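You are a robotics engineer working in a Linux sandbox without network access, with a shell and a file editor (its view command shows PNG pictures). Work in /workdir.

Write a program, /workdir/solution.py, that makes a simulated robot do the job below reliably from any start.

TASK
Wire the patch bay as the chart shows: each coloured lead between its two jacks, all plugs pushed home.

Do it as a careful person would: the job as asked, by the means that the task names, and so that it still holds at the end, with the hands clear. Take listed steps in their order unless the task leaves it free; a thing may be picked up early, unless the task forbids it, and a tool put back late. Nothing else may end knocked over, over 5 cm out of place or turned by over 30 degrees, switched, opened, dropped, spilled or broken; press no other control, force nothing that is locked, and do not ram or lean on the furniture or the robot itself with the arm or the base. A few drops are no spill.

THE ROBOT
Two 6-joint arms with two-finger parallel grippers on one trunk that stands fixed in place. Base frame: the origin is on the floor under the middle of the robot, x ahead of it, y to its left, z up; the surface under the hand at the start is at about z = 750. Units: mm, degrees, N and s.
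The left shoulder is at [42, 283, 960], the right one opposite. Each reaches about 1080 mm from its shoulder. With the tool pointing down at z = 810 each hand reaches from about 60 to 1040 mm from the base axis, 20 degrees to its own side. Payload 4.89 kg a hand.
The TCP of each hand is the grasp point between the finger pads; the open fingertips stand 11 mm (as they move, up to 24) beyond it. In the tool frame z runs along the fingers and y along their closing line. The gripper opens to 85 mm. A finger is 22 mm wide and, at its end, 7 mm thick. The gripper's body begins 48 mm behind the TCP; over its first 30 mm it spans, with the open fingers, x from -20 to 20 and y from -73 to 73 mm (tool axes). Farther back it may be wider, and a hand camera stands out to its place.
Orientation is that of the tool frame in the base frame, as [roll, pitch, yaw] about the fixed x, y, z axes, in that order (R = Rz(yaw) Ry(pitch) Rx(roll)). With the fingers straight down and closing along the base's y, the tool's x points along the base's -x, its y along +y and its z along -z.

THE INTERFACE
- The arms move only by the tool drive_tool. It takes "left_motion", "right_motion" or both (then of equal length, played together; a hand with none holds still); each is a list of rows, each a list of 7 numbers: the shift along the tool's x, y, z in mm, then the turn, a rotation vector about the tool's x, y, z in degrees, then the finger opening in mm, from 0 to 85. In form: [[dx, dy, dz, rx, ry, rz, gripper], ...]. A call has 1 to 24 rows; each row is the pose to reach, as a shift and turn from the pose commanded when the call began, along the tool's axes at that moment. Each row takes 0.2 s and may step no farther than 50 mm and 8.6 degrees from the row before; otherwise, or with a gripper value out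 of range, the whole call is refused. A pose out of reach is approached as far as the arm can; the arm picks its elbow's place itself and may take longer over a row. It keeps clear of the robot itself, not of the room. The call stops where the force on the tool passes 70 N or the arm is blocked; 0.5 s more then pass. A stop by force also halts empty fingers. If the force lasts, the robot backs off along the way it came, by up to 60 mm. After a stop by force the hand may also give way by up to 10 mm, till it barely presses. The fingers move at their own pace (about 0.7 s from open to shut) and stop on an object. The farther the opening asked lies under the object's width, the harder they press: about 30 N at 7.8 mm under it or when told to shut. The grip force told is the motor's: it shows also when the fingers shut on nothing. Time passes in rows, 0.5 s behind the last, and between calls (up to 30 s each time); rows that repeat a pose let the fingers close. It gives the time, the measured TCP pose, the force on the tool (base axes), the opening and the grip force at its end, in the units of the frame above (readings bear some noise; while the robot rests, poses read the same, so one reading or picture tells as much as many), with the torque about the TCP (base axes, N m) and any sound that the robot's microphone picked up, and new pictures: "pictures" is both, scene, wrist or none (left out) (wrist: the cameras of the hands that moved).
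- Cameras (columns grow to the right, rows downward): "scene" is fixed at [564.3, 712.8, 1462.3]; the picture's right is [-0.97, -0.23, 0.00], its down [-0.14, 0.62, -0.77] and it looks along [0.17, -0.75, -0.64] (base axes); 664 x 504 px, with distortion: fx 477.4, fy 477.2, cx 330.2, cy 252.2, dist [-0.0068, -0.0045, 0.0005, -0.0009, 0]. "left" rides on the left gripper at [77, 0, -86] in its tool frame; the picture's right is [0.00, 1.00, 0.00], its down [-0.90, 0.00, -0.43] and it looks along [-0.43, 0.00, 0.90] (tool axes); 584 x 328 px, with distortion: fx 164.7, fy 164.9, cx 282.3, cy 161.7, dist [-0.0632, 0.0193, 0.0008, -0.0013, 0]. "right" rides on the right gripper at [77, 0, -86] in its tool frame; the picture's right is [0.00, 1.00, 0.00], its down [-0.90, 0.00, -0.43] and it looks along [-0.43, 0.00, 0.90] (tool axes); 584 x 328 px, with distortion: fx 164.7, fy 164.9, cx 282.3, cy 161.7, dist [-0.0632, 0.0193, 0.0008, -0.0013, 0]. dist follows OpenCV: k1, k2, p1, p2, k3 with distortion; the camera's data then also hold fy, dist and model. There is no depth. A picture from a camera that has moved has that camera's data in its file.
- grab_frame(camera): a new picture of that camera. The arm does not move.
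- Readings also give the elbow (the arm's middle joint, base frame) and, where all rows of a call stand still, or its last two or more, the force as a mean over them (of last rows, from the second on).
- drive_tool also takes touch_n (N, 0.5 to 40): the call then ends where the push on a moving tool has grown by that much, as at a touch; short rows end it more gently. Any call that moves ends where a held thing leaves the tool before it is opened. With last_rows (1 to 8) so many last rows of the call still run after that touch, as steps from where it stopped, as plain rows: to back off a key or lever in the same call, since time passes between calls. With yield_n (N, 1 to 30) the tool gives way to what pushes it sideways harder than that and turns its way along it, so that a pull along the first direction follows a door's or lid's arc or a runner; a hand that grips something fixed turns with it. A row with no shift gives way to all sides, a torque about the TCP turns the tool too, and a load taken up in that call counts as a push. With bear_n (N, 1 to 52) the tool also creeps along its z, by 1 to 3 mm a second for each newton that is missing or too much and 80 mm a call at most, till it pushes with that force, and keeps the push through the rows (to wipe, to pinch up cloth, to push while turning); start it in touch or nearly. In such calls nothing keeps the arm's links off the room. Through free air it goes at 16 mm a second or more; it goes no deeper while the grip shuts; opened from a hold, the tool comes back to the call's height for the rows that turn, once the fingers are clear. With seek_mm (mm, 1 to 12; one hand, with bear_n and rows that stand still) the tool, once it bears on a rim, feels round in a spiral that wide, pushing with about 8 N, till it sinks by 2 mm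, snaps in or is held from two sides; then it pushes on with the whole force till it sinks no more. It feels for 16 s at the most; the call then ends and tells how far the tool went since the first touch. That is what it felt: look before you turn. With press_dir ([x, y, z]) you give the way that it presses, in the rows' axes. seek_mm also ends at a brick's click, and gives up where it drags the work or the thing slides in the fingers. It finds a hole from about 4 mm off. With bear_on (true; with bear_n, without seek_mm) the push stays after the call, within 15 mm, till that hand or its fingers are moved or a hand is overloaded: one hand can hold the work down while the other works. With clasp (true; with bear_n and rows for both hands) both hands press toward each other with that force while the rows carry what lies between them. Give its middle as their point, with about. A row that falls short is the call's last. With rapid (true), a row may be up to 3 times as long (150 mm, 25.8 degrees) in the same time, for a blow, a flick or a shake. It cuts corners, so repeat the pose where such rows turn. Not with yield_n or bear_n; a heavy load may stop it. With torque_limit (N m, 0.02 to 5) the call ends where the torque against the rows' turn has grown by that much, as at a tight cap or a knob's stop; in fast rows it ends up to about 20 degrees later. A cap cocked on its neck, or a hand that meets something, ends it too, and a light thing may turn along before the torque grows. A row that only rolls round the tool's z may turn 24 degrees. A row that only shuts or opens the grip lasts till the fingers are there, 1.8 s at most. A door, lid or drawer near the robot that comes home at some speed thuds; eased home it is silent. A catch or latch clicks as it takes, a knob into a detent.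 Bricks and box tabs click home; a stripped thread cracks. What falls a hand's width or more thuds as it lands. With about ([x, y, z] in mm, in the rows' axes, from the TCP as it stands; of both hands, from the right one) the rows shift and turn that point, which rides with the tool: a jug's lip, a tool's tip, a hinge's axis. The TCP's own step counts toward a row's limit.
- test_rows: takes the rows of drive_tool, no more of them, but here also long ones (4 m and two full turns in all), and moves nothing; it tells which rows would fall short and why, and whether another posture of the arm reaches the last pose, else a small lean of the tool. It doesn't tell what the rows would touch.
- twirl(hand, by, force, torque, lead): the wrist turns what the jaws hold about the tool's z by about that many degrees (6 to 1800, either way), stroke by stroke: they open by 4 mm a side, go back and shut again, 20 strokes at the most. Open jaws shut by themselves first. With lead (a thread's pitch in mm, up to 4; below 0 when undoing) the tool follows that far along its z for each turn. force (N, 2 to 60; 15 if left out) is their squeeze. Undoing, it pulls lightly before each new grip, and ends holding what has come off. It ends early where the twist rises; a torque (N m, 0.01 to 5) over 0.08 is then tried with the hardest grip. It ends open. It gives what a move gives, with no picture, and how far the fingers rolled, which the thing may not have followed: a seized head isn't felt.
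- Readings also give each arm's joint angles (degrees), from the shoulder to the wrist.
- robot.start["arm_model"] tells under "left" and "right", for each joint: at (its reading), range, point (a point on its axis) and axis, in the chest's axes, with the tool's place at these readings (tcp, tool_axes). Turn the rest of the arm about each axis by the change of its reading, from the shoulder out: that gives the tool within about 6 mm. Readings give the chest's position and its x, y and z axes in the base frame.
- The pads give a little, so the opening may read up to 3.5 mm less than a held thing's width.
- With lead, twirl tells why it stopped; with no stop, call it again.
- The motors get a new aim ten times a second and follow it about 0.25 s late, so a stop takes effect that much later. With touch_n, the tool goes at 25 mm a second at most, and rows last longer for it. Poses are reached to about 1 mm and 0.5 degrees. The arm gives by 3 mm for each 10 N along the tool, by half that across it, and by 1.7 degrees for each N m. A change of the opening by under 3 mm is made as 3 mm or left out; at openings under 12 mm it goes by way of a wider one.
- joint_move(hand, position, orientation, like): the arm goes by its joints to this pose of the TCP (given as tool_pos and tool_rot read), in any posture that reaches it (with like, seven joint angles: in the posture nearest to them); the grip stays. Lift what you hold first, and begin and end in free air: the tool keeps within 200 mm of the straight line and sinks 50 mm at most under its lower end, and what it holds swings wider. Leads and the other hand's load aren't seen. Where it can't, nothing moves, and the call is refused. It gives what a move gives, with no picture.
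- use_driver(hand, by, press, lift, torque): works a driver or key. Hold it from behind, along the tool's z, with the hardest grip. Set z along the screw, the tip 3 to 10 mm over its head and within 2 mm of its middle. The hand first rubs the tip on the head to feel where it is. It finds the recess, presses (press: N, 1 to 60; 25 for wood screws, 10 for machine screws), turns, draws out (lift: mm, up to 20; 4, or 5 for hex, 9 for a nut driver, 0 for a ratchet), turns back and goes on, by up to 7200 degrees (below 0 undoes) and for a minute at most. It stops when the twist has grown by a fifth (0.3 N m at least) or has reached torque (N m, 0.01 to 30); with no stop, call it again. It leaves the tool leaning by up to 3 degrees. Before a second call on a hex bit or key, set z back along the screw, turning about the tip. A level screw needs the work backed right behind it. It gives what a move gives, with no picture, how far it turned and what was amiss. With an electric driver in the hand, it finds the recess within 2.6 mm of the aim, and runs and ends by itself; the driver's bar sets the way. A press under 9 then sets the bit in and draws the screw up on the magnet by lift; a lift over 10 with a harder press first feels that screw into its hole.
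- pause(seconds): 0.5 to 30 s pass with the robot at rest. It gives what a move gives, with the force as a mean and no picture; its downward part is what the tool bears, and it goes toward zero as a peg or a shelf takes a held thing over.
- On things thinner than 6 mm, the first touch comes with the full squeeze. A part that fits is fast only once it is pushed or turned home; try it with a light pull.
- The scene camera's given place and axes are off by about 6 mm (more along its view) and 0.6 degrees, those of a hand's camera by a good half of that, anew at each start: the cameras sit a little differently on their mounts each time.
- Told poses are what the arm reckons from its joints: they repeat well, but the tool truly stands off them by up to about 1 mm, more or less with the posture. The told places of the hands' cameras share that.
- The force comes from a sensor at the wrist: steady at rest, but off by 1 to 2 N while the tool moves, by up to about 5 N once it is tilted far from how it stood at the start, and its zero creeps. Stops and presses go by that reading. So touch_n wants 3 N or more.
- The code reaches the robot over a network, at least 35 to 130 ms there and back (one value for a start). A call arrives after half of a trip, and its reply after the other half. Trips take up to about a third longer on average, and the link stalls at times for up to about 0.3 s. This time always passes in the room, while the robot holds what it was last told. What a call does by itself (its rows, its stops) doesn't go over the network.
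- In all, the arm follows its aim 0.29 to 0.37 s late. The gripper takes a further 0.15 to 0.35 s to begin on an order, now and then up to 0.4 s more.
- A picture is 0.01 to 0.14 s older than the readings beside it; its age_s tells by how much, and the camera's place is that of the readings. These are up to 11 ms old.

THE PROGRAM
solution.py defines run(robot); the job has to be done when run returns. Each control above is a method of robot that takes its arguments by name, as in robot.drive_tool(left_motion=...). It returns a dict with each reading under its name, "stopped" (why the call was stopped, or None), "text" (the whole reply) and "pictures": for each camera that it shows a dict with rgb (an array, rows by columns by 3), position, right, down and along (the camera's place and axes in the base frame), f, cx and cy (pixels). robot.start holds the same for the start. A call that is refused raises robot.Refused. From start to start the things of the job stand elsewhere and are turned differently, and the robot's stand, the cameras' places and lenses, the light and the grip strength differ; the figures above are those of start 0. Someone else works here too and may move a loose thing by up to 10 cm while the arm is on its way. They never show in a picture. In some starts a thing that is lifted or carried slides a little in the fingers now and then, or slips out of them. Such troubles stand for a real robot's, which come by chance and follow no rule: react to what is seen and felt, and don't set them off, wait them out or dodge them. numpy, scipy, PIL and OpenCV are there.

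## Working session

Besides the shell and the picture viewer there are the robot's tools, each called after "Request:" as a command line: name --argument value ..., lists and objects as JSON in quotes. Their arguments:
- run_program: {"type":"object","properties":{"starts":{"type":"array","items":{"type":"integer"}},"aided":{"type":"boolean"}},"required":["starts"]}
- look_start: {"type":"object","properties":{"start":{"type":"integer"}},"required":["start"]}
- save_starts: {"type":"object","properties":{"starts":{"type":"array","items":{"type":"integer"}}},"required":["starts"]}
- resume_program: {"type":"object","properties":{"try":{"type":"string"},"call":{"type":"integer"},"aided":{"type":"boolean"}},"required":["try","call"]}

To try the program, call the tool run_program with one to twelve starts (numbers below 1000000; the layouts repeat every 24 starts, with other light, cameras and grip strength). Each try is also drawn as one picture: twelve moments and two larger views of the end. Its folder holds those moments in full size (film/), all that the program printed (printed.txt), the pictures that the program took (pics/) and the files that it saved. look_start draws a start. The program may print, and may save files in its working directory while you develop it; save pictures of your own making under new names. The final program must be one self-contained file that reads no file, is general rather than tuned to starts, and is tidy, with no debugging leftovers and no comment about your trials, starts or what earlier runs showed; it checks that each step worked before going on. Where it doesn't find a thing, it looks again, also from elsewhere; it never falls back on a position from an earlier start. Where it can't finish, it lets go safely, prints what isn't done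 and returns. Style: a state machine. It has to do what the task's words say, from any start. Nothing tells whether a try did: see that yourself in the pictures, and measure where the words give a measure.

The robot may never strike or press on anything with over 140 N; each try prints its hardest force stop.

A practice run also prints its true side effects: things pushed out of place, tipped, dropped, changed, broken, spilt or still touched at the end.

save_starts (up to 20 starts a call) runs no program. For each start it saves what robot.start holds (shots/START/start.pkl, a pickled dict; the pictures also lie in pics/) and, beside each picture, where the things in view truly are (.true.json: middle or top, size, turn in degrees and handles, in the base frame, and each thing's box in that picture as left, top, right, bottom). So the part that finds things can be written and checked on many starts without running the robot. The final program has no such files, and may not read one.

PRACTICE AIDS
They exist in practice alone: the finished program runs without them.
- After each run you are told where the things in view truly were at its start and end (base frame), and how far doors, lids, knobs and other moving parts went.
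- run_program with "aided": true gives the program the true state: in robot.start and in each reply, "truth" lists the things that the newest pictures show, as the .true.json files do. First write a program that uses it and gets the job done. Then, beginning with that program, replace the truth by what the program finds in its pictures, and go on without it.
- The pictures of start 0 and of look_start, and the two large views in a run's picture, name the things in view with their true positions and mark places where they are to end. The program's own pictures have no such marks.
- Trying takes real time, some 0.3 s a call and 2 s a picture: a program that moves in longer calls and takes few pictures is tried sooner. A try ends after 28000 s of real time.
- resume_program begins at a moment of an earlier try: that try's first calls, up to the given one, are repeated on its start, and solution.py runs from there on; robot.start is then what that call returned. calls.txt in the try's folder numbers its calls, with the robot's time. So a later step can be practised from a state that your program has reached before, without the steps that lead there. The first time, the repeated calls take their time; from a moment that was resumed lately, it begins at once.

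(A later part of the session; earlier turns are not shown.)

```bash
cd /workdir && cat parts/k_job.py
```

```text
# -------------------------------------------------------------------- the job

class Job:
    """The state machine. Each state does one step, checks it and returns the next state."""
    SETBACKS_A_ROUND, ROUNDS, MOVES_A_LEAD, SHIFTS_A_LEAD = 8, 2, 3, 3

    def __init__(self, robot):
        self.work = Work(robot)
        self.space, self.arms = self.work.space, self.work.arms
        self.wiring, self.berths = {}, {}
        self.colour = self.options = self.jack = self.lean = None
        self.grasp = self.hold = self.carried = None
        self.views, self.fumbles = [], 0
        self.setbacks, self.moves, self.shifts, self.misses = (collections.Counter() for _ in range(4))
        self.leans, self.stowed = collections.defaultdict(list), set()
        self.searched, self.urgent, self.inspections, self.bay_sure = set(), [], 0, True

    def run(self):
        state = self.survey
        while state is not None:
            note("STATE", getattr(state, "func", state).__name__, self.colour)  #D
            try:
                state = state()
            except Exception as setback:
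                note("SETBACK", setback if isinstance(setback, Setback) else "BUG " + _tb.format_exc())  #D
                self.setbacks[self.colour] += 1
                if self.setbacks[self.colour] >= 2 * self.ROUNDS * self.SETBACKS_A_ROUND:
                    state = self.finish
                else:
                    state = self.shake_off if isinstance(setback, Snag) and self.grasp is None else self.recover

    def open_jacks(self, colour):
        return [jack for jack in self.wiring[colour] if jack not in self.space.seated]

    def unstarted(self):
        return [colour for colour in self.wiring if not self.space.jacks_of(colour)]

    # .................................................................. survey

    def survey(self):
        """Finds the bay and the chart, and reads the chart twice alike."""
        readings = []
        for view in itertools.chain(self.work.sweep(), self.work.face_chart()):
            self.work.find_fixtures(view)
            reading = self.space.chart and self.space.chart.read(view)
            if reading and reading in readings and self.space.bay:
                self.wiring = reading
                self.allot_berths()
                note(reading)  #D
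                return self.calibrate
            readings.append(reading)
        raise Setback("the bay or the chart could not be made out")

    def calibrate(self):
        """Calibrates each hand's camera that can see the bay."""
        done = []
        for arm in 2 * self.arms[::-1]:
            if arm not in done:
                self.work.find_fixtures(self.work.overview())
                with contextlib.suppress(Setback):
                    self.work.calibrate(arm)
                    done.append(arm)
                    self.work.align_scene(self.work.overview())
                note("   calibrated", [a.name for a in done])  #D
        if not done:
            self.wiring = {}
            raise Setback("the bay could not be looked at")
        return self.choose_lead

    # ............................................................ the order

    def column(self, colour, row=OUT):
        return dict(self.wiring[colour])[row]

    def waits(self, colour):
        """Whether a lead's second plug has to wait, since it would bar the way to another lead's jack in the back row."""
        return any(self.column(other) <= self.column(colour, IN) for other in self.to_the_right(colour))

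    def allot_berths(self):
        """Gives each waiting plug a front jack to stand in, if one is to spare; the others wait on the panel."""
        self.berths = {}
        for colour in sorted(filter(self.waits, self.wiring), key=self.column):
            needed = [jack for other, jacks in self.wiring.items() for jack in jacks if other not in self.berths]
            spare = [(IN, column) for column in (self.column(colour), self.column(colour) - 1) if column >= 0]
            if spare := [jack for jack in spare if jack not in [*needed, *self.berths.values()]]:
                self.berths[colour] = spare[0]

    def turn(self, colour):
        """Leads go in from left to right. A plug waits on the panel no longer than it must; berths are left last, from the right."""
        order = (0, self.column(colour))
        if colour in self.stowed:
            order = (1, -self.column(colour)) if colour in self.berths else (0, self.column(colour, IN) + 0.5)
        return self.setbacks[colour] // self.SETBACKS_A_ROUND, colour not in self.urgent[-1:], order

    def to_the_right(self, colour):
        return {other: jacks for other, jacks in self.wiring.items() if self.column(other) > self.column(colour)}

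    def landing(self, colour):
        """Which way from the first plug the second should stand: in front, or further left if that is where it is to go or wait."""
        if self.waits(colour) and colour not in self.berths:
            return -120.0
        return -112.0 if self.berths.get(colour, max(self.wiring[colour]))[1] < self.column(colour) else -97.0

    def doubted(self):
        return [colour for colour, plug in self.space.loose.items() if not plug.score and colour not in self.searched]

    def choose_lead(self):
        space = self.space
        view = self.work.overview()
        moved = self.work.find_fixtures(view)
        self.work.sense_leads([view], self.unstarted())
        if moved or not self.bay_sure:
            self.bay_sure, views = True, self.work.view_bay(3)
            self.work.locate_bay(views)
            self.work.track_bay(views)
            self.work.align_scene(view)
            self.searched.clear()
        self.work.sense_standing([view], self.searched)
        waiting = [colour for colour in self.wiring if self.open_jacks(colour) and self.turn(colour)[0] < self.ROUNDS]
        if not waiting or any(arm.heard("pop") for arm in self.arms):
            return self.inspect
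        due = min(waiting, key=self.turn)
        self.colour = colour = (self.doubted() or [due])[-1]
        self.options = Options(space, colour, min(self.wiring[colour]), self.landing(colour), self.leans[colour])
        if not space.jacks_of(colour):
            return self.find_lead
        if self.misses[colour] >= 3 and self.may_unplug():
            return self.unplug
        return self.take_second if colour == due and (colour in self.stowed or not self.waits(colour)) else self.stow_second

    # ..................................................... a lead on the table

    def study(self, colour):
        """Looks at a lead on the table, and at its neighbours, from three sides."""
        self.views = []
        near = Outlook((170.0, 210.0, 270.0), (42.0, 56.0, 70.0, 84.0))
        for outlook in (Outlook((230.0, 280.0, 340.0), (58.0, 70.0, 84.0)), near, near):
            lead = self.space.lying[colour]
            self.views.append(self.work.look_at(lead.beads[:, :3], outlook, self.views))
            self.work.sense_leads(self.views, self.unstarted(), lead.middle)
            if colour not in self.space.lying:
                raise Setback(f"the {colour} lead is not where it was")

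    def find_lead(self):
        space, colour, sweep = self.space, self.colour, self.work.sweep()
        while colour not in space.lying and (view := next(sweep, None)):
            self.work.sense_leads([view], self.unstarted())
        if colour in space.lying and space.lying[colour].middle[2] < PANEL_Z - 10.0:
            self.study(colour)
        else:
            self.views = self.work.sense_fallen(colour)
        if colour not in space.lying:
            raise Setback(f"the {colour} lead is nowhere to be seen")
        if space.under_chart(colour):
            raise Setback(f"the {colour} lead is caught under the chart")
        return self.plan_lead

    def plan_lead(self):
        """Wires the lead from where it lies, unless it had better be laid elsewhere first."""
        space, colour, options = self.space, self.colour, self.options
        lead, plans = space.lying[colour], [(BLOCKED, None)]
        for arm, plug in itertools.product(self.arms, lead.plugs):
            clutter = space.clutter(colour).plus([beside(lead.beads, plug.centre, plug.axis, TIP, 60.0)])
            plans += [(grasp.cost + options.best(arm, grasp.slant, grasp.side)[0], grasp)
                      for grasp in wiring_grasps(space, arm, plug, lead.rest(plug), clutter)]
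        cost, grasp = min(plans, key=lambda plan: plan[0])
        note("  direct", round(cost, 1), "least", round(options.least(), 1), len(lead.plugs), "plugs", grasp and (grasp.arm.name, grasp.slant, round(grasp.cost, 1), round(grasp.side), options.best(grasp.arm, grasp.slant, grasp.side)))  #D
        if grasp is None or cost > options.least() + 7.0 and self.moves[colour] < self.MOVES_A_LEAD:
            move_cost, *move = plan_move(space, colour, options)
            note("  move", round(move_cost, 1))  #D
            if move_cost < cost and move_cost < BLOCKED and self.moves[colour] < 3 * self.MOVES_A_LEAD:
                return functools.partial(self.move_lead, colour, *move)
        return functools.partial(self.take_first, grasp) if grasp else self.clear_neighbour

    def clear_neighbour(self):
        """Lays the lead that is most in the way somewhere else."""
        tree = cKDTree(self.space.lying[self.colour].beads[:, :3])
        nearness = {colour: np.sum(tree.query(lead.beads[:, :3])[0] < 45.0) for colour, lead in self.space.lying.items()}
        for colour in sorted(nearness, key=nearness.get, reverse=True):
            if colour != self.colour and nearness[colour] and self.moves[colour] < 2 * self.MOVES_A_LEAD:
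                self.study(colour)
                cost, *move = plan_move(self.space, colour)
                if cost < BLOCKED:
                    return functools.partial(self.move_lead, colour, *move)
        raise Setback("the lead cannot be taken hold of")

    def pinch(self, grasp, colour):
        """Goes in, with a last look on the way, and shuts the fingers."""
        arm, (p, R) = grasp.arm, grasp.pose()
        self.work.go(arm, backed_off(p, R), R)
        arm.grip(grasp.opening)
        view = self.work.look(arm)
        if grasp.plug:
            lying = grasp.plug.centre[2] < LYING_Z + 0.1
            plug = refine_plug([view, *self.views], colour, grasp.plug, lying, 2.0) if self.views else grasp.plug
            (fit,), (shown,) = outline_fit(view, colour, plug.centre[None], plug.axis[None], 2.5, lying)
            note("   last look", (plug.centre - grasp.plug.centre).round(1), round(angle_between(plug.axis, grasp.plug.axis), 1), round(fit, 2), round(shown, 2), "|", against(plug, view, colour))  #D
            if self.views and shown > 0.5 and fit < 0.2 * shown or np.linalg.norm(plug.centre - grasp.plug.centre) > 7.0:
                raise Setback("the plug is not where it was")
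            grasp = grasp.onto(plug)
            p, R = grasp.pose()
        elif view.sample(grasp.centre + 3.0 * sphere(20), view.mask(colour)).max() < 0.5:
            raise Setback("the cord is not where it was")
        self.grasp = grasp
        arm.tether = arm.p
        if grasp.centre[2] > PANEL_Z - 10.0 or self.space.jacks_of(colour):
            self.searched.clear()
        arm.creep([backed_off(p, R, share) for share in (0.85, 0.65, 0.45, 0.3, 0.15, 0.0)], [R] * 6, 8.0)
        arm.settle(p, R)
        arm.grip(SHUT)
        note("   width", arm.width, arm.reply[arm.name + "_grasp_force"], (arm.p - p).round(1), arm.force.round(1))  #D
        low, high = (6.0 if grasp.behind else 10.0, 16.0) if grasp.plug else (1.2, 7.0)
        if not low < arm.width < high:
            raise Setback(f"the fingers stopped at {arm.width:.0f} mm")
        self.hold = Hold(grasp.slant, grasp.depth, grasp.behind)

    def pick_up(self, grasp, colour):
        self.pinch(grasp, colour)
        self.carried = colour
        del self.space.lying[colour]
        grasp.arm.line(grasp.arm.p + 30.0 * UP, step=8.0)

    def lay_down(self, bend, way):
        grasp, arm = self.grasp, self.grasp.arm
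        places, axes = grasp.laying(bend, way, 20)
        self.work.go(arm, places[0], axes[0], grasp.load)
        self.work.look(arm)  #D
        arm.move(places[1:-1], axes[1:-1])
        arm.follow(*straight(arm.p, arm.R, places[-1], axes[-1], 4.0), touch_n=6.0)
        self.space.lying[self.carried] = Lead(beads(laid_out(bend, way), CORD_R))
        self.let_go(OPEN)

    def let_go(self, opening):
        arm = self.grasp.arm
        self.grasp = self.hold = self.carried = None
        self.fumbles = 0
        arm.grip(opening)
        arm.feel_along(*straight(arm.p, arm.R, backed_off(arm.p, arm.R), arm.R, 7.0))

    def move_lead(self, colour, grasp, bend, way):
        note("  grasp", colour, grasp.arm.name, "plug" if grasp.plug else f"cord {grasp.length:.0f}", grasp.slant, grasp.mirrored, round(grasp.cost, 1), grasp.centre.round(), "to", bend.round(), round(bearing(way)))  #D
        self.moves[colour] += 1
        self.pick_up(grasp, colour)
        self.lay_down(bend, way)
        return self.find_lead

    def take_first(self, grasp):
        self.pick_up(grasp, self.colour)
        return self.bring_first

    def see_hang(self):
        """Where the second plug hangs from the upright held one, and which way it points, in the tool frame; or None."""
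        arm = self.grasp.arm
        arm.wait(1.0)
        held, view = self.hold.plug(arm), self.work.look(arm)
        note("   in hand", against(held, view, self.colour))  #D
        self.work.track_bay([view])
        loose = hanging_plug(view, self.work.look(), self.colour, held)
        return loose and Plug((loose.centre - arm.p) @ arm.R, loose.axis @ arm.R, loose.score)

    def bring_first(self):
        """Turns the held plug upright in front of the bay, sees how the lead hangs, and chooses the hand's lean."""
        grasp, arm, bay = self.grasp, self.grasp.arm, self.space.bay
        self.jack, lean = min(self.wiring[self.colour]), self.options.best(arm, grasp.slant, grasp.side)[1]
        shifts = np.array(list(itertools.product((-70.0, 0.0, 70.0, 140.0), (-90.0, -130.0, -180.0, -240.0), (180.0, 210.0, 240.0))))
        p, R = self.hold.upright(bay.jack(self.jack) + shifts @ bay.axes.T, lean)
        cost = self.space.cost(arm, p, R, arm.span, self.space.clutter(strict=True), 16.0, grasp.load)
        self.work.go(arm, p[np.argmin(cost + np.linalg.norm(shifts, axis=1) / 300)], R, grasp.load)
        hang = self.see_hang()
        if hang is None and self.setbacks[self.colour] < 2:
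            raise Setback("the lead does not hang freely")
        hang = hang or self.hold.hang(grasp.side, grasp.drop)
        offset = arm.R @ (hang.centre - self.hold.centre)
        rest = grasp.pose()[1] @ arm.R.T @ spin(UP * SWERVE) @ flat(offset)
        self.grasp = grasp = dataclasses.replace(grasp, rest=rest, drop=-offset[2])
        cost, self.lean = self.options.best(arm, grasp.slant, grasp.side)
< truncated lines 279-302 >
....tether = arm.p
        self.searched.clear()
        if (seen := self.see_hang()) and seen.score > hang.score - 0.08:
            hang = seen
        note("   landing", ((spot - bay.jack(self.jack)) @ bay.axes).round(), jack, hang is seen)  #D
        hang = Plug(R @ hang.centre, R @ hang.axis)
        if jack:
            tips, landed = strokes(self.space.bay.jack(jack), hang, R @ CAMERA_AT), resting_plug(self.space.bay, jack).centre
        else:
            tips, landed = [spot + 12.0 * UP] * 4 + [spot - 12.0 * UP], spot + TIP * UP
        arm.creep(*joined([(arm.p, R), *((tip - hang.at(TIP), R) for tip in tips)], 5.0), 9.0)
        return functools.partial(self.seat_plug, Plug(landed, -UP, 0.0))

    # ........................................................ plugs on the bay

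    def seat_plug(self, landed=None):
        arm, space, colour = self.grasp.arm, self.space, self.colour
        arm.creep(*straight(arm.p, arm.R, *self.hold.upright(space.bay.jack(self.jack) + SKIM * UP, self.lean), 5.0), 9.0)
        view = self.work.look(arm)
        note("   in hand", against(self.hold.plug(arm), view, colour))  #D
        self.work.track_bay([view])
        self.bay_sure = False
        seating = Seating(arm, self.hold, space.bay.jack(self.jack), self.lean)
        if self.jack in self.wiring[colour]:
            seating.push_home()
            self.note_seated(self.jack, colour)
        else:
            seating.stand()
            space.loose[colour], self.misses[colour] = resting_plug(space.bay, self.jack), 0
            self.stowed.add(colour)
        self.bay_sure = True
        if landed:
            space.loose[colour] = landed
            self.leans[colour].append(self.lean)
        self.let_go(NARROW)
        self.work.look(arm)  #D
        return self.choose_lead

    def note_seated(self, jack, colour):
        self.space.seated[jack], self.space.sags[colour] = colour, Sag()
        self.space.loose.pop(colour, None)
        self.misses[colour] = 0
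        self.urgent = [other for other in self.urgent if other != colour]

    def locate_second(self):
        """Finds the loose plug of a lead whose other plug is home, and sees what has become of its neighbours."""
        space, colour = self.space, self.colour
        self.searched.add(colour)
        self.views = []
        while len(self.views) < 6:
            anchor, plug = space.ends(colour)
            ahead = (plug.centre - anchor.centre) @ space.bay.axes[:, 1] < 10.0 and len(self.views) < 4
            outlook = Outlook((125.0, 150.0, 180.0, 220.0, 280.0) if plug.score else (200.0, 240.0, 290.0), (36.0, 46.0, 56.0, 66.0),
                              50.0, 27.0, -space.bay.axes[:, 1] if ahead else None, anchor.centre)
            self.views.append(self.work.look_at(plug.at(np.array([-24.0, 0.0, 24.0])), outlook, self.views))
            self.work.track_bay(self.views)
            found = loose_plugs(self.views, colour, space.bay, anchor) if len(self.views) > 1 else []
            if found:
                note("     ", against(found[0], self.views[-1], colour))  #D
                steady = np.linalg.norm(found[0].centre - plug.centre) < 3.0 and angle_between(found[0].axis, plug.axis) < 10.0
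                space.loose[colour] = found[0]
                if steady and len(self.views) > 2 and found[0].score > 0.5:
                    self.work.sense_standing(self.views, self.searched)
                    show(self.views, space)  #D
                    return
        show(self.views, space)  #D
        self.misses[colour] += 1
        space.loose[colour].score = 0.0
        raise Setback("the loose plug was not found")

    def may_unplug(self):
        """Setting a lead down afresh takes the room on its right; without that room it is the last thing to try."""
        return self.turn(self.colour)[0] > 0 or not any(self.space.jacks_of(other) for other in self.to_the_right(self.colour))

    def remedy(self, then, fault=0.0):
        """The state that stands a badly placed loose plug better, judged by how the bay will be when it is taken; or None."""
        space, colour, jack = self.space, self.colour, self.jack
        spot = space.bay.jack((OUT, self.column(colour))) + HANG_GAP * heading(space.bay.yaw + self.landing(colour))
        cost = wiring_cost(then, colour, jack) + fault + 6.0 * self.misses[colour]
        note("   placed", colour, ((space.loose[colour].centre - space.ends(colour)[0].centre) @ space.bay.axes).round(), "tip", ((space.loose[colour].at(TIP) - space.ends(colour)[0].at(BARREL_HALF)) @ space.bay.axes).round(), "tilt", round(angle_between(space.loose[colour].axis, -UP)), "cost", round(cost), "fault", round(fault))  #D
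        if cost < 9.0 or self.shifts[colour] >= self.SHIFTS_A_LEAD * (1 + self.turn(colour)[0]):
            return None
        gain = cost - wiring_cost(then.shifted(colour, Plug(spot + TIP * UP, -UP)), colour, jack)
        effort, *plan = plan_second(space, colour, spot, (0.0, BY_NECK))
        note("   remedy gain", round(gain, 1), "effort", round(effort, 1), *(plan[0] and (plan[0].arm.name, plan[0].slant, plan[0].behind, round(plan[0].cost, 1), wrap(plan[2] - space.bay.yaw).round().astype(int).tolist()) or ()))  #D
        if gain > 20.0 and effort > 20.0 and self.may_unplug():
            return self.unplug
        return functools.partial(self.shift_second, spot, *plan) if effort < min(gain, 70.0) else None

    def stow_second(self):
        """Sees that a loose plug is where it can wait: in its berth, or else upright on the panel, since a leaning one slides."""
        space, colour = self.space, self.colour
        self.locate_second()
        self.jack, plug = self.berths.get(colour, self.open_jacks(colour)[0]), space.loose[colour]
        if colour in self.berths and not rests_in(plug, space.bay, self.jack):
            return self.remedy(space) or self.bring_second
        note("   rests", colour, ((plug.at(TIP) - space.bay.jack(self.jack)) @ space.bay.axes).round()) if colour in self.berths else None  #D
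        if colour not in self.berths:
            ahead = {other: jacks for other, jacks in self.to_the_right(colour).items() if self.column(other) <= self.jack[1]}
            tilt = angle_between(plug.axis, -UP) - 14.0 * self.shifts[colour]
            if remedy := self.remedy(space.wired(ahead), 10.0 * ramp(tilt, 12.0, 22.0)):
                return remedy
        if self.waits(colour):
            self.stowed.add(colour)
        return self.choose_lead

    def take_second(self):
        """Finds the loose plug whose turn it is; if its neighbours are as they were, it goes to its jack."""
        self.locate_second()
        self.jack = self.open_jacks(self.colour)[0]
        return self.choose_lead if self.doubted() else self.remedy(self.space) or self.bring_second

    def bring_second(self):
        """Skims the loose plug to the chosen jack, unless a neighbour had better go first."""
        space, colour = self.space, self.colour
        cost, grasp, tips, leans = plan_second(space, colour, space.bay.bottom(self.jack))
        note("  second plan", round(cost, 1), *(grasp and (grasp.arm.name, grasp.slant, round(grasp.cost, 1), grasp.opening, "leans", wrap(leans - space.bay.yaw).round().astype(int).tolist(), ((tips - space.bay.jack(space.jacks_of(colour)[0])) @ space.bay.axes)[:, :2].round().astype(int).tolist()) or ()))  #D
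        for other in space.loose if cost > 14.0 else ():
            if 0 < abs(self.column(other) - self.column(colour)) <= 3 and other not in self.urgent and {colour, other} <= self.stowed:
                later = wiring_cost(space.wired({other: self.wiring[other]}), colour, self.jack)
                note("  after", other, round(later, 1))  #D
                if later < cost - 8.0 and wiring_cost(space, other, self.open_jacks(other)[0]) < cost - 4.0:
                    self.urgent = [*(lead for lead in self.urgent if lead != colour), colour, other]
                    return self.choose_lead
        self.misses[colour] += 1
        if cost > 70.0:
            raise Setback("the loose plug cannot be brought to its jack")
        self.skim(grasp, tips, leans)
        return self.seat_plug

    def skim(self, grasp, tips, leans):
        """Takes the loose plug, turns it upright and carries it along just above the panel."""
        self.pinch(grasp, self.colour)
        arm, plug, self.lean = grasp.arm, self.grasp.plug, leans[-1]
        self.space.loose[self.colour], self.space.sags[self.colour] = Plug(plug.centre, plug.axis, 0.0), Sag()
        arm.line(arm.p + self.grasp.lift, step=5.0)
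        arm.forget("pop")
        arm.feel_along(*joined([(arm.p, arm.R), *zip(*self.hold.upright(tips, leans))], 8.0), undo=True)

    def shift_second(self, spot, grasp, tips, leans):
        """Stands the loose plug on a better spot."""
        arm, colour = grasp.arm, self.colour
        self.shifts[colour] += 1
        self.skim(grasp, np.r_[tips, [spot + SKIM * UP]], np.r_[leans, leans[-1]])
        self.work.look(arm)  #D
        arm.follow(*straight(arm.p, arm.R, arm.p - (SKIM + 2.0) * UP, arm.R, 2.0), touch_n=TUG_N)
        self.space.loose[colour], self.misses[colour] = Plug(spot + TIP * UP, -UP, 0.0), 0
        self.let_go(NARROW)
        return self.choose_lead

    def unplug(self):
        """Draws the seated plug out again, so that the loose one hangs free and can be set down afresh."""
        space, colour = self.space, self.colour
        jack, lean = space.jacks_of(colour)[0], self.leans[colour][-1]
        plug, clutter = seated_plug(space.bay, jack), space.clutter(colour)
        self.misses[colour] = 0
        self.shifts[colour] += 1
        self.leans[colour].append(lean)
        rest = flat(space.loose[colour].centre - plug.centre)
        grasps = [grasp for arm in self.arms for grasp in wiring_grasps(space, arm, plug, rest, clutter) if grasp.cost < 25.0]
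        if not grasps:
            raise Setback("the seated plug cannot be taken hold of")
        grasp = min(grasps, key=lambda g: g.cost + angle_between(-g.inward, heading(lean)) / 10 + self.options.best(g.arm, g.slant, g.side)[0])
        note("  unplug grasp", grasp.arm.name, round(grasp.cost, 1), grasp.slant, round(grasp.side), round(wrap(bearing(-grasp.inward) - space.bay.yaw)))  #D
        arm, grasp.drop, self.views = grasp.arm, 1.5 * HANG_DROP, []
        self.pinch(grasp, colour)
        arm.line(arm.p + (SHAFT + SKIM) * UP, step=3.0)
        note("   pulled", arm.force.round(1), arm.width)  #D
        arm.forget("pop")
        if arm.width < 10.0:
            raise Setback("the plug did not come out")
        del space.seated[jack], space.loose[colour]
        self.stowed.discard(colour)
        self.carried = colour
        arm.feel_along(*straight(arm.p, arm.R, arm.p + (grasp.drop + HEADROOM) * UP, arm.R, 8.0))
        return self.bring_first

    # ................................................................ the end

    def put_back(self):
        """Lays the carried lead in the clear; if that fails again and again, it is lowered where it is."""
        arm = self.grasp.arm
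        self.fumbles += 1
        if self.fumbles > 3:
            self.carried = None
            arm.follow(*straight(arm.p, arm.R, arm.p - (arm.p[2] - TABLE_Z - 30.0) * UP, arm.R, 5.0), touch_n=5.0)
            return
        tip = self.hold.plug(arm).at(TIP)
        if self.space.bay.box().distance(tip) < HOVER - 10.0 and tip[2] > PANEL_Z - SHAFT:
            arm.feel_along(*straight(arm.p, arm.R, arm.p + (PANEL_Z + HOVER - tip[2]) * UP, arm.R, 8.0))
        options = self.options if self.carried == self.colour and self.fumbles == 1 else None
        cost, bend, way = Places(self.space, self.carried, options).choose(self.grasp)
        if cost >= BLOCKED:
            raise Setback("there is no place to lay the lead")
        self.lay_down(bend, way)

    def shake_off(self):
        """Frees the fingers of a cord: they open wide and, the next time, turn; where there is no room, the hand steps aside."""
        arm = next(arm for arm in self.arms if arm.tether is not None)
        R = arm.R @ spin(UP * 50.0 * (-1) ** sum(self.setbacks.values()) * (arm.opening == WIDE))
        if self.space.cost(arm, arm.p, R, WIDE, self.space.clutter()) < BLOCKED:
            arm.grip(WIDE)
            arm.follow(*straight(arm.p, arm.R, arm.p, R), touch_n=TUG_N)
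        else:
            aside = arm.p + 25.0 * unit(self.space.chance.normal(size=3) + UP)
            arm.follow(*straight(arm.p, arm.R, aside, arm.R, 5.0), touch_n=TUG_N)
        return self.choose_lead

    def recover(self):
        """Puts down what the hand holds and draws back, so that the lead can be looked at afresh."""
        if self.carried and self.grasp.arm.width > 1.2:
            self.put_back()
        if self.grasp is not None:
            if self.colour in self.space.loose and self.grasp.arm.width > 1.2 and self.hold:
                held = self.hold.plug(self.grasp.arm)
                self.space.loose[self.colour] = Plug(held.centre, held.axis, 0.0)
            self.let_go(OPEN)
        if self.wiring:
            return self.choose_lead
        return self.survey if self.setbacks[None] < 3 else self.finish

    def inspect(self):
        """Sees that each plug stands in its jack. One that does not show there is taken up again, as is the least clear after a pop."""
        space, popped = self.space, sum(arm.forget("pop") for arm in self.arms)
        self.inspections += not popped
        if self.inspections > 2:
            return self.finish
        scores = self.work.judge_seated()
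        for rank, jack in enumerate(sorted(scores, key=scores.get)):
            if scores[jack] < (0.5 if rank < popped else 0.15):
                colour = space.seated.pop(jack)
                space.loose.pop(colour, None)
                self.stowed.discard(colour)
                if space.jacks_of(colour):
                    space.loose[colour] = Plug(space.bay.jack(jack) + TIP * UP, -UP, 0.0)
                    self.stowed.add(colour)
                self.searched.clear()
        return self.choose_lead if any(self.open_jacks(colour) for colour in self.wiring) else self.finish

    def finish(self):
        if self.grasp is not None:
            with contextlib.suppress(Setback):
                self.let_go(OPEN)
        for arm in self.arms:
            try:
                self.work.park(arm)
            except Setback as setback:
                print(f"The {arm.name} arm is not drawn back: {setback}")
        if not self.wiring:
            print("Not done: the bay or the chart could not be made out, so no lead is wired.")
        for colour in self.wiring:
            for row, column in self.open_jacks(colour):
                print(f"Not done: the {colour} plug in {('OUT', 'IN')[row]} jack {column + 1}.")
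        return None


def run(robot):
    watch(robot)  #D
    Job(robot).run()
```

```bash
cd /workdir && sed -n 270,312p parts/k_job.py; cat parts/i_seat.py
```

```text
        self.work.go(arm, p[np.argmin(cost + np.linalg.norm(shifts, axis=1) / 300)], R, grasp.load)
        hang = self.see_hang()
        if hang is None and self.setbacks[self.colour] < 2:
            raise Setback("the lead does not hang freely")
        hang = hang or self.hold.hang(grasp.side, grasp.drop)
        offset = arm.R @ (hang.centre - self.hold.centre)
        rest = grasp.pose()[1] @ arm.R.T @ spin(UP * SWERVE) @ flat(offset)
        self.grasp = grasp = dataclasses.replace(grasp, rest=rest, drop=-offset[2])
        cost, self.lean = self.options.best(arm, grasp.slant, grasp.side)
        note("   side", round(grasp.side), round(cost, 1), self.jack, wrap(self.lean - bay.yaw).round(), "drop", round(grasp.drop))  #D
        if cost > self.options.least() + 20.0:
            raise Setback("the lead hangs the wrong way round")
        return functools.partial(self.land_second, hang)

    def landing_jack(self, spot):
        """The front jack that the hanging plug is to stand in, if one near its own spot is clear; or None."""
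        space, colour = self.space, self.colour
        if self.waits(colour) and colour not in self.berths:
            return None
        for jack in (self.berths.get(colour, max(self.wiring[colour])), (IN, self.column(colour))):
            above = space.bay.jack(jack) + UP * np.arange(20.0, 150.0, 15.0)[:, None]
            if np.linalg.norm(space.bay.jack(jack) - spot) < 50.0 and space.clutter().distance(above, 40.0).min() > 29.0:
                return jack
        return None

    def land_second(self, hang):
        """Sets the hanging plug down first, in a jack's mouth if it can be got to drop in."""
        grasp, arm, bay = self.grasp, self.grasp.arm, self.space.bay
        R = self.hold.upright(np.zeros(3), self.lean)[1]
        spot = bay.jack(self.jack) + max(np.linalg.norm(grasp.rest), HANG_GAP) * heading(self.lean + grasp.side)
        jack = self.landing_jack(spot)
        self.work.go(arm, (bay.jack(jack) if jack else spot) + HEADROOM * UP - R @ hang.at(TIP), R, grasp.load)
        arm.tether = arm.p
        self.searched.clear()
        if (seen := self.see_hang()) and seen.score > hang.score - 0.08:
            hang = seen
        note("   landing", ((spot - bay.jack(self.jack)) @ bay.axes).round(), jack, hang is seen)  #D
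        hang = Plug(R @ hang.centre, R @ hang.axis)
        if jack:
            tips, landed = strokes(self.space.bay.jack(jack), hang, R @ CAMERA_AT), resting_plug(self.space.bay, jack).centre
        else:
            tips, landed = [spot + 12.0 * UP] * 4 + [spot - 12.0 * UP], spot + TIP * UP
        arm.creep(*joined([(arm.p, R), *((tip - hang.at(TIP), R) for tip in tips)], 5.0), 9.0)


# ---------------------------------------------------------- plugs into jacks

def strokes(mouth, hang, eye):
    """Where to lead the tip of a hanging plug so that it is dragged into a jack's mouth: to and fro, the way it tilts.

    Its distance from the eye is least sure, so each stroke is meant for a plug that hangs a little nearer than the last."""
    sight, way = unit(hang.at(TIP) - eye), unit(flat(hang.axis))
    tips = [mouth - 8.0 * UP + nearer * sight + along * way for nearer in np.arange(-8.0, 15.5, 2.3) for along in (13.0, -19.0)]
    return [tips[0] + 14.0 * UP, *tips, mouth - 12.0 * UP]


class Seating:
    """Feels a held plug into a jack and pushes it until it has snapped in and goes no deeper."""
    ON_RIM, FOUND, PAST_MOUTH, TOO_DEEP = 0.9, 4.0, 13.0, SHAFT + 4.0
    FEEL_N, ENTER_N, SNAP_N, BOTTOM_N = 6.0, 13.0, 38.0, 22.0
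    PECKS = [(0.0, 0), (3.4, 0), (3.4, 180), (3.4, 60), (3.4, 240), (3.4, 120), (3.4, 300), (6.8, 0), (6.8, 180), (5.9, 30),
             (5.9, 210), (5.9, 150), (5.9, 330), (5.9, 90), (5.9, 270), (10.2, 0), (10.2, 180), (9.0, 19), (9.0, 199), (9.0, 161), (9.0, 341)]

    def __init__(self, arm, hold, mouth, lean):
        self.arm, self.hold, self.mouth, self.lean = arm, hold, mouth, lean
        self.zero = arm.force

    @property
    def depth(self):
        return self.mouth[2] - self.hold.plug(self.arm).at(TIP)[2]

    @property
    def force(self):
        return self.arm.force - self.zero

    @property
    def home(self):
        return self.arm.heard("snap")

    def step(self, shift, turn=np.zeros(3)):
        """A small move; it turns the plug about the jack's mouth."""
        shift = shift + (spin(turn) - np.eye(3)) @ (self.arm.p - self.mouth + 3.0 * UP)
        stopped = self.arm.drive([self.arm.row(shift, turn)] * 2)
        note("      seat", ((self.hold.plug(self.arm).at(TIP) - self.mouth) @ frame(UP, heading(self.lean))).round(1), "F", (self.force @ frame(UP, heading(self.lean))).round(1), turn.round(1) if turn.any() else "")  #D
        if stopped and not self.home:
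            raise Setback(stopped)

    def press(self, push, steps=14):
        """Goes down, giving way sideways, until the plug stalls under the given push."""
        for _ in range(steps):
            if self.depth > self.TOO_DEEP:
                return
            before, push = self.depth, self.BOTTOM_N if self.home else push
            self.step(0.15 * flat(self.force) - UP * np.clip(0.3 * (push - self.force[2]), -2.0, 3.0))
            if self.force[2] > 0.75 * push and self.depth - before < 0.35 and np.linalg.norm(flat(self.force)) < 2.5:
                return

    def relax(self):
        self.step(self.force * [0.15, 0.15, 0.25])

    def peck(self, offset, reach):
        """Comes down on a spot near the mouth, from so far above the panel, until the tip touches."""
        p, R = self.hold.upright(self.mouth + offset + reach * UP, self.lean)
        self.arm.line(p, R, step=10.0)
        self.arm.settle(p, R)
        self.step(np.zeros(3))
        self.zero = self.arm.force
        self.arm.follow(*straight(p, R, p - (2 * reach + 6.0) * UP, R, 2.0), touch_n=4.5)
        self.press(self.FEEL_N, 4)
        note("     peck", round(np.linalg.norm(offset), 1), round(wrap(bearing(offset) - self.lean, 0.0)), round(self.depth, 1))  #D

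    def find_mouth(self):
        """A first touch beside the jack tells how far the plug truly stands out of the fingers.

        Spots where the tip sinks a little lie on the mouth's rim; their middle is tried next."""
        self.peck(9.5 * heading(self.lean + 90.0), SKIM)
        self.hold.centre -= self.depth * self.hold.axis
        offsets, rim = [distance * heading(self.lean + way) for distance, way in self.PECKS], []
        while offsets:
            offset = offsets.pop(0)
            self.step(UP * (3.0 + self.depth + 0.3 * self.force[2]))
            self.peck(offset, 4.0)
            if self.depth > self.FOUND:
                return
            if self.depth > self.ON_RIM:
                rim.append(offset)
                if 1 < len(rim) < 6:
                    offsets.insert(0, np.mean(rim, axis=0))
        raise Setback("the plug does not find its jack")

    def straighten(self):
        """Tilts a plug that wedges in the mouth, one way after the other, for as long as that lets it in deeper."""
        ways = collections.deque(heading(self.lean + np.array([90.0, -90.0, 0.0, 180.0])))
        best, best_tilt, tilt, misses = self.depth, np.zeros(3), np.zeros(3), 0
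        while best < self.PAST_MOUTH and not self.home:
            if misses == len(ways) or np.linalg.norm(best_tilt) > 14.0:
                raise Setback("the plug wedges in its jack")
            trial = best_tilt + ways[0] * np.clip(11.0 / max(best - 6.0, 1.0), 1.5, 3.5)
            self.step(UP * (self.depth - 4.5 + 0.3 * self.force[2]))
            self.step(np.zeros(3), trial - tilt)
            tilt = trial
            self.press(self.ENTER_N)
            if self.depth > best + 0.3:
                best, best_tilt, misses = self.depth, tilt, 0
            else:
                ways.rotate(-1)
                misses += 1

    def stand(self):
        """Only stands the plug in the jack's mouth, where it cannot fall over."""
        self.arm.forget("snap")
        try:
            self.find_mouth()
            self.press(self.FEEL_N, 5)
        finally:
            self.relax()

    def push_home(self):
        self.arm.forget("snap")
        try:
            self.find_mouth()
            self.press(self.ENTER_N)
            self.straighten()
            self.press(self.SNAP_N, 20)
        finally:
            self.relax()
        if not self.home:
            raise Setback("the plug did not snap home")
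```

```bash
cd /workdir && cat parts/a_base.py parts/b_hand.py
```

```text
"""Wire the patch bay as its chart shows."""
import collections
import contextlib
import copy
import dataclasses
import functools
import itertools

import cv2
import numpy as np
from scipy import ndimage, optimize, sparse
from scipy.sparse import csgraph
from scipy.spatial import ConvexHull, cKDTree
from scipy.spatial.transform import Rotation

# ---------------------------------------------------------------- parts (mm)

UP = np.array([0.0, 0.0, 1.0])
TABLE_Z = 750.0
BAY_HEIGHT, BAY_HALF = 52.0, np.array([178.0, 68.0])
COLUMNS, PITCH, ROW_GAP = 8, 40.0, 64.0
OUT, IN = 0, 1
JACKS = list(itertools.product((OUT, IN), range(COLUMNS)))
BARREL_R, BARREL_HALF, SHAFT, CONE = 7.0, 16.0, 30.0, 12.0
TIP, MOUTH = BARREL_HALF + SHAFT, 10.0
CORD_R, CORD_LENGTH = 2.5, 248.0
LEG, LEG_GAP, ARCH_HEIGHT = 146.0, 40.0, 170.0
PANEL_Z = TABLE_Z + BAY_HEIGHT
CHART_WIDTH, CHART_LENGTH, CHART_LEAN = 420.0, 300.0, 30.0
CHART_PITCH, CHART_ROWS = 43.8, (221.0, 152.0)
CAMERA_AT = np.array([77.0, 0.0, -86.0])
CAMERA_TILT = 25.4
FAR = 99.0


class Setback(Exception):
    """A step did not work; the lead is looked at afresh."""


class Snag(Setback):
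    """A cord holds the hand back."""


# ------------------------------------------------------------------ geometry

def unit(v):
    v = np.asarray(v, float)
    return v / np.maximum(np.linalg.norm(v, axis=-1, keepdims=True), 1e-12)


def dot(a, b):
    return np.sum(a * b, axis=-1)


def flat(v):
    return np.asarray(v, float) * [1.0, 1.0, 0.0]


def heading(degrees):
    a = np.radians(degrees)
    return np.stack([np.cos(a), np.sin(a), np.zeros_like(a)], -1)


def bearing(v):
    return np.degrees(np.arctan2(v[..., 1], v[..., 0]))


def wrap(degrees, low=-180.0):
    return (degrees - low) % 360.0 + low


def angle_between(a, b):
    return np.degrees(np.arccos(np.clip(dot(unit(a), unit(b)), -1.0, 1.0)))


def spin(vector_degrees):
    return Rotation.from_rotvec(vector_degrees, degrees=True).as_matrix()


def spin_of(matrix):
    return Rotation.from_matrix(matrix).as_rotvec(degrees=True)


def swing(a, b):
    """The least rotation that turns one direction into another."""
    return spin(unit(np.cross(a, b)) * angle_between(a, b)[..., None])


def frame(z, x):
    """Axes (as columns) with the given z and an x as near as possible to the given one."""
    z, x = np.broadcast_arrays(unit(z), np.asarray(x, float))
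    x = unit(x - z * dot(x, z)[..., None])
    return np.stack([x, np.cross(z, x), z], -1)


def segment_distance(points, a, b):
    d = b - a
    t = np.clip(dot(points - a, d) / np.maximum(dot(d, d), 1e-9), 0.0, 1.0)
    return np.linalg.norm(points - a - t[..., None] * d, axis=-1)


def turned(R, vectors):
    return np.einsum("...ij,...j->...i", R, vectors)


def ramp(v, low, high):
    return np.clip((v - low) / (high - low), 0.0, 1.0)


class Box:
    def __init__(self, centre, axes, half):
        self.centre, self.axes, self.half = np.asarray(centre, float), axes, np.asarray(half, float)

    def distance(self, points):
        q = np.abs((points - self.centre) @ self.axes) - self.half
        beyond = np.maximum(q, 0.0)
        deepest = np.maximum(np.maximum(q[..., 0], q[..., 1]), q[..., 2])
        return np.sqrt(np.einsum("...i,...i->...", beyond, beyond)) + np.minimum(deepest, 0.0)

    def rim(self, spacing):
        """Points round the edge of the face that the box's third axis points to."""
        corners = self.half * np.array([[-1, -1, 1], [1, -1, 1], [1, 1, 1], [-1, 1, 1], [-1, -1, 1]])
        sides = [np.linspace(a, b, int(np.linalg.norm(b - a) / spacing), endpoint=False)
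                 for a, b in zip(corners, corners[1:])]
        return self.centre + np.concatenate(sides) @ self.axes.T


# ---------------------------------------------------------------- kinematics

class Kinematics:
    """Closed-form kinematics of one arm with its elbow up, from the robot's own arm model."""

    def __init__(self, start, hand):
        model = start["arm_model"][hand]
        chest = np.array(start["chest axes"], float).T
        origin = np.array(start["chest position"], float)
        self.used = [i for i, axis in enumerate(model["axis"]) if np.linalg.norm(axis) > 0.5]
        self.at = np.array(model["at"], float)[self.used]
        self.limits = np.array(model["range"], float)[self.used]
        point = np.array(model["point"], float)[self.used] @ chest.T + origin
        axis = unit(np.array(model["axis"], float)[self.used] @ chest.T)
        tcp = chest @ model["tcp"] + origin
        tool = chest @ np.array(model["tool_axes"], float).T
        self.base = point[0]
        pitch = unit(flat(axis[1]))
        ahead = np.cross(pitch, UP)
        self.upper = np.hypot((point[2] - point[1]) @ ahead, point[2][2] - point[1][2])
        self.fore = np.hypot((point[3] - point[2]) @ ahead, point[3][2] - point[2][2])
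        self.hand_length = abs((tcp - point[4]) @ tool[:, 2])
        wrist = tcp - self.hand_length * tool[:, 2]
        self.offset = (wrist - self.base) @ pitch
        self.wrist_link = np.linalg.norm(wrist - point[4])
        self.link_sign = np.sign(np.cross(tool[:, 2], pitch) @ (wrist - point[4]))
        self.signs = np.sign([axis[0] @ UP, axis[1] @ pitch, axis[2] @ pitch, axis[3] @ pitch,
                              axis[4] @ np.cross(pitch, tool[:, 2]), axis[5] @ tool[:, 2]])
        self.zero = self._angles(tcp, tool)[0]

    def _angles(self, p, R):
        """Geometric joint angles, spare reach and the places of elbow, both wrist knuckles and wrist."""
        z = R[..., 2]
        wrist = p - self.hand_length * z
        w = wrist - self.base
        span = np.maximum(np.hypot(w[..., 0], w[..., 1]), abs(self.offset) + 1.0)
        swing = bearing(w) - np.degrees(np.arcsin(self.offset / span))
        ahead = heading(swing)
        pitch = np.cross(UP, ahead)
        link = unit(np.cross(z, pitch)) * self.link_sign
        knuckle = wrist - self.wrist_link * link
        r, h = dot(knuckle - self.base, ahead), knuckle[..., 2] - self.base[2]
        d = np.hypot(r, h)
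        bend = np.arccos(np.clip((d * d - self.upper ** 2 - self.fore ** 2)
                                 / (2 * self.upper * self.fore), -1.0, 1.0))
        lift = np.arctan2(r, h) - np.arctan2(self.fore * np.sin(bend), self.upper + self.fore * np.cos(bend))
        nod = np.arctan2(dot(link, ahead), link[..., 2]) - lift - bend
        roll = np.degrees(np.arctan2(dot(R[..., 0], np.cross(z, link)), dot(R[..., 0], link)))
        angles = np.stack([swing, np.degrees(lift), np.degrees(bend), np.degrees(nod),
                           angle_between(z, pitch), roll], -1)
        elbow = self.base + self.upper * (np.sin(lift)[..., None] * ahead + np.cos(lift)[..., None] * UP)
        joints = np.stack([elbow, knuckle - self.offset * pitch, knuckle, wrist], -2)
        return angles, self.upper + self.fore - d, joints

    def solve(self, p, R):
        """Joint readings, the room left to the nearest limit (below 0: out of reach) and joint places."""
        angles, spare, joints = self._angles(np.asarray(p, float), R)
        q = wrap(self.at + self.signs * (angles - self.zero), self.limits.mean(1) - 180.0)
        room = np.minimum(q - self.limits[:, 0], self.limits[:, 1] - q).min(-1) - 2.0
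        upright = np.minimum(angles[..., 4], 180.0 - angles[..., 4]) - 18.0
        return q, np.minimum(np.minimum(room, upright), spare - 6.0), joints

    def pose(self, q):
        """TCP and tool axes at the given joint readings."""
        swing, lift, bend, nod, side, roll = np.moveaxis(self.zero + self.signs * (q - self.at), -1, 0)
        ahead = heading(swing)
        pitch = np.cross(UP, ahead)

        def leaning(degrees):
            a = np.radians(degrees)[..., None]
            return np.sin(a) * ahead + np.cos(a) * UP

        s, r = np.radians(side)[..., None], np.radians(roll)[..., None]
        link = leaning(lift + bend + nod)
        z = np.cos(s) * pitch + np.sin(s) * np.cross(pitch, link) * self.link_sign
        p = (self.base + self.upper * leaning(lift) + self.fore * leaning(lift + bend) + self.offset * pitch
             + self.wrist_link * link + self.hand_length * z)
        return p, frame(z, np.cos(r) * link + np.sin(r) * np.cross(z, link))


# ---------------------------------------------------------- shape of the hand

def fingertip_reach(opening):
    """How far the fingertips stand beyond the TCP."""
    return np.sqrt(57.5 ** 2 - (opening / 2 - 5.7) ** 2) - 33.2


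def hand_parts(opening):
    """Convex parts of the hand in tool axes, each as eight corners."""
    h, tip = opening / 2, fingertip_reach(opening)
    crank = np.radians(-7.0 + 52.0 * (1 - opening / 85))
    knee = np.array([30.6 + 31.5 * np.cos(crank), -83.5 + 31.5 * np.sin(crank)])

    def slab(x_low, y_low, z_low, x_high, y_high, z_high):
        return np.array([[sx * x, y, z] for x, ys, z in ((x_low, y_low, z_low), (x_high, y_high, z_high))
                         for sx in (-1, 1) for y in ys])

    finger = [slab(11, (h, h + 8), tip, 11, (h, h + 11), tip - 32),
              slab(11, (h, h + 11), tip - 32, 13.5, (h, h + 31), tip - 47),
              slab(19.5, (h + 1, h + 15), tip - 38, 19.5, (6, 20), -80),
              slab(13.5, (h + 18, h + 32), tip - 47, 12, (knee[0] - 8, knee[0] + 7), knee[1]),
              slab(14, (20, knee[0] + 7), knee[1], 14, (20, 40), -92)]
    palm = [slab(20, (-38, 38), -64, 34, (-38, 38), -82), slab(34, (-38, 38), -82, 38, (-38, 38), -142)]
    return finger + [part * [1, -1, 1] for part in finger] + palm


def camera_body():
    """The hand camera's housing and its stalk, in tool axes."""
    axes = spin([0.0, -CAMERA_TILT, 0.0])
    housing = [CAMERA_AT + axes @ [x, y, z] for z in (3, -28) for x in (-22, 22) for y in (-22, 22)]
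    stalk = [[x + dx, y, z] for x, z in ((80, -112), (36, -135)) for dx in (-10, 10) for y in (-10, 10)]
    return [np.array(housing), np.array(stalk, float)]


class HandShape:
    """Distances to the hand in tool axes. The gap between the fingers counts as part of it."""
    LOW, HIGH, STEP, NEAR = np.array([-80.0, -104.0, -190.0]), np.array([150.0, 104.0, 64.0]), 2.0, 36.0

    def __init__(self, opening):
        gap = [[x, y, z] for x in (-11, 11) for y in (-opening / 2, opening / 2) for z in (fingertip_reach(opening), -64)]
        self.gap = Box([0.0, 0.0, -22.0], np.eye(3), [14.0, opening / 2 + 3.0, 44.0])
        parts = hand_parts(opening) + camera_body()
        self.corners = np.unique(np.concatenate(parts).round(1), axis=0)
        self.field = np.full(self._cell(self.HIGH) + 1, FAR, np.float32)
        for part in parts + [np.array(gap, float)]:
            low = np.maximum(self._cell(part.min(0) - self.NEAR), 1)
            high = np.minimum(self._cell(part.max(0) + self.NEAR), np.array(self.field.shape) - 1)
            x, y, z = (self.LOW[k] + self.STEP * np.arange(low[k], high[k], dtype=np.float32) for k in range(3))
            planes = np.unique(ConvexHull(part).equations.round(4), axis=0)
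            faces = functools.reduce(np.maximum, (a * x[:, None, None] + b * y[:, None] + c * z + d for a, b, c, d in planes))
            beyond = [np.maximum(np.maximum(part[:, k].min() - v, v - part[:, k].max()), 0.0) for k, v in enumerate((x, y, z))]
            bounds = np.sqrt(beyond[0][:, None, None] ** 2 + beyond[1][:, None] ** 2 + beyond[2] ** 2)
            block = self.field[low[0]:high[0], low[1]:high[1], low[2]:high[2]]
            np.minimum(block, np.where(bounds > 0, np.maximum(faces, bounds), faces), out=block)

    def _cell(self, points):
        return np.rint((points - self.LOW) / self.STEP).astype(np.int32)

    def between_fingers(self, points):
        return np.all(np.abs(points - self.gap.centre) < self.gap.half, axis=-1)

    def distance(self, points):
        cell = np.clip(self._cell(points), 0, np.array(self.field.shape, np.int32) - 1)
        return self.field[cell[..., 0], cell[..., 1], cell[..., 2]]


hand_shape = functools.lru_cache(maxsize=None)(HandShape)


def arm_links(base, joints, p, R):
    """The arm's links as (one end, other end, radius, number of balls that fill it)."""
    elbow, outer, inner, wrist = np.moveaxis(joints, -2, 0)
    side, z = unit(inner - outer), R[..., 2]
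    return [(base + 138 * side, elbow + 138 * side, 60.0, 5), (elbow, elbow + 160 * side, 62.0, 3),
            (elbow - 15 * side, outer - 20 * side, 50.0, 8), (outer - 30 * side, inner, 48.0, 4),
            (inner + 30 * unit(inner - wrist), wrist, 48.0, 4), (wrist - 30 * z, p - 150 * z, 45.0, 4)]


def link_balls(links):
    centres = [a + (b - a) * t for a, b, _, count in links for t in np.linspace(0, 1, count)]
    return np.stack(centres, -2), np.concatenate([[radius] * count for _, _, radius, count in links])
```

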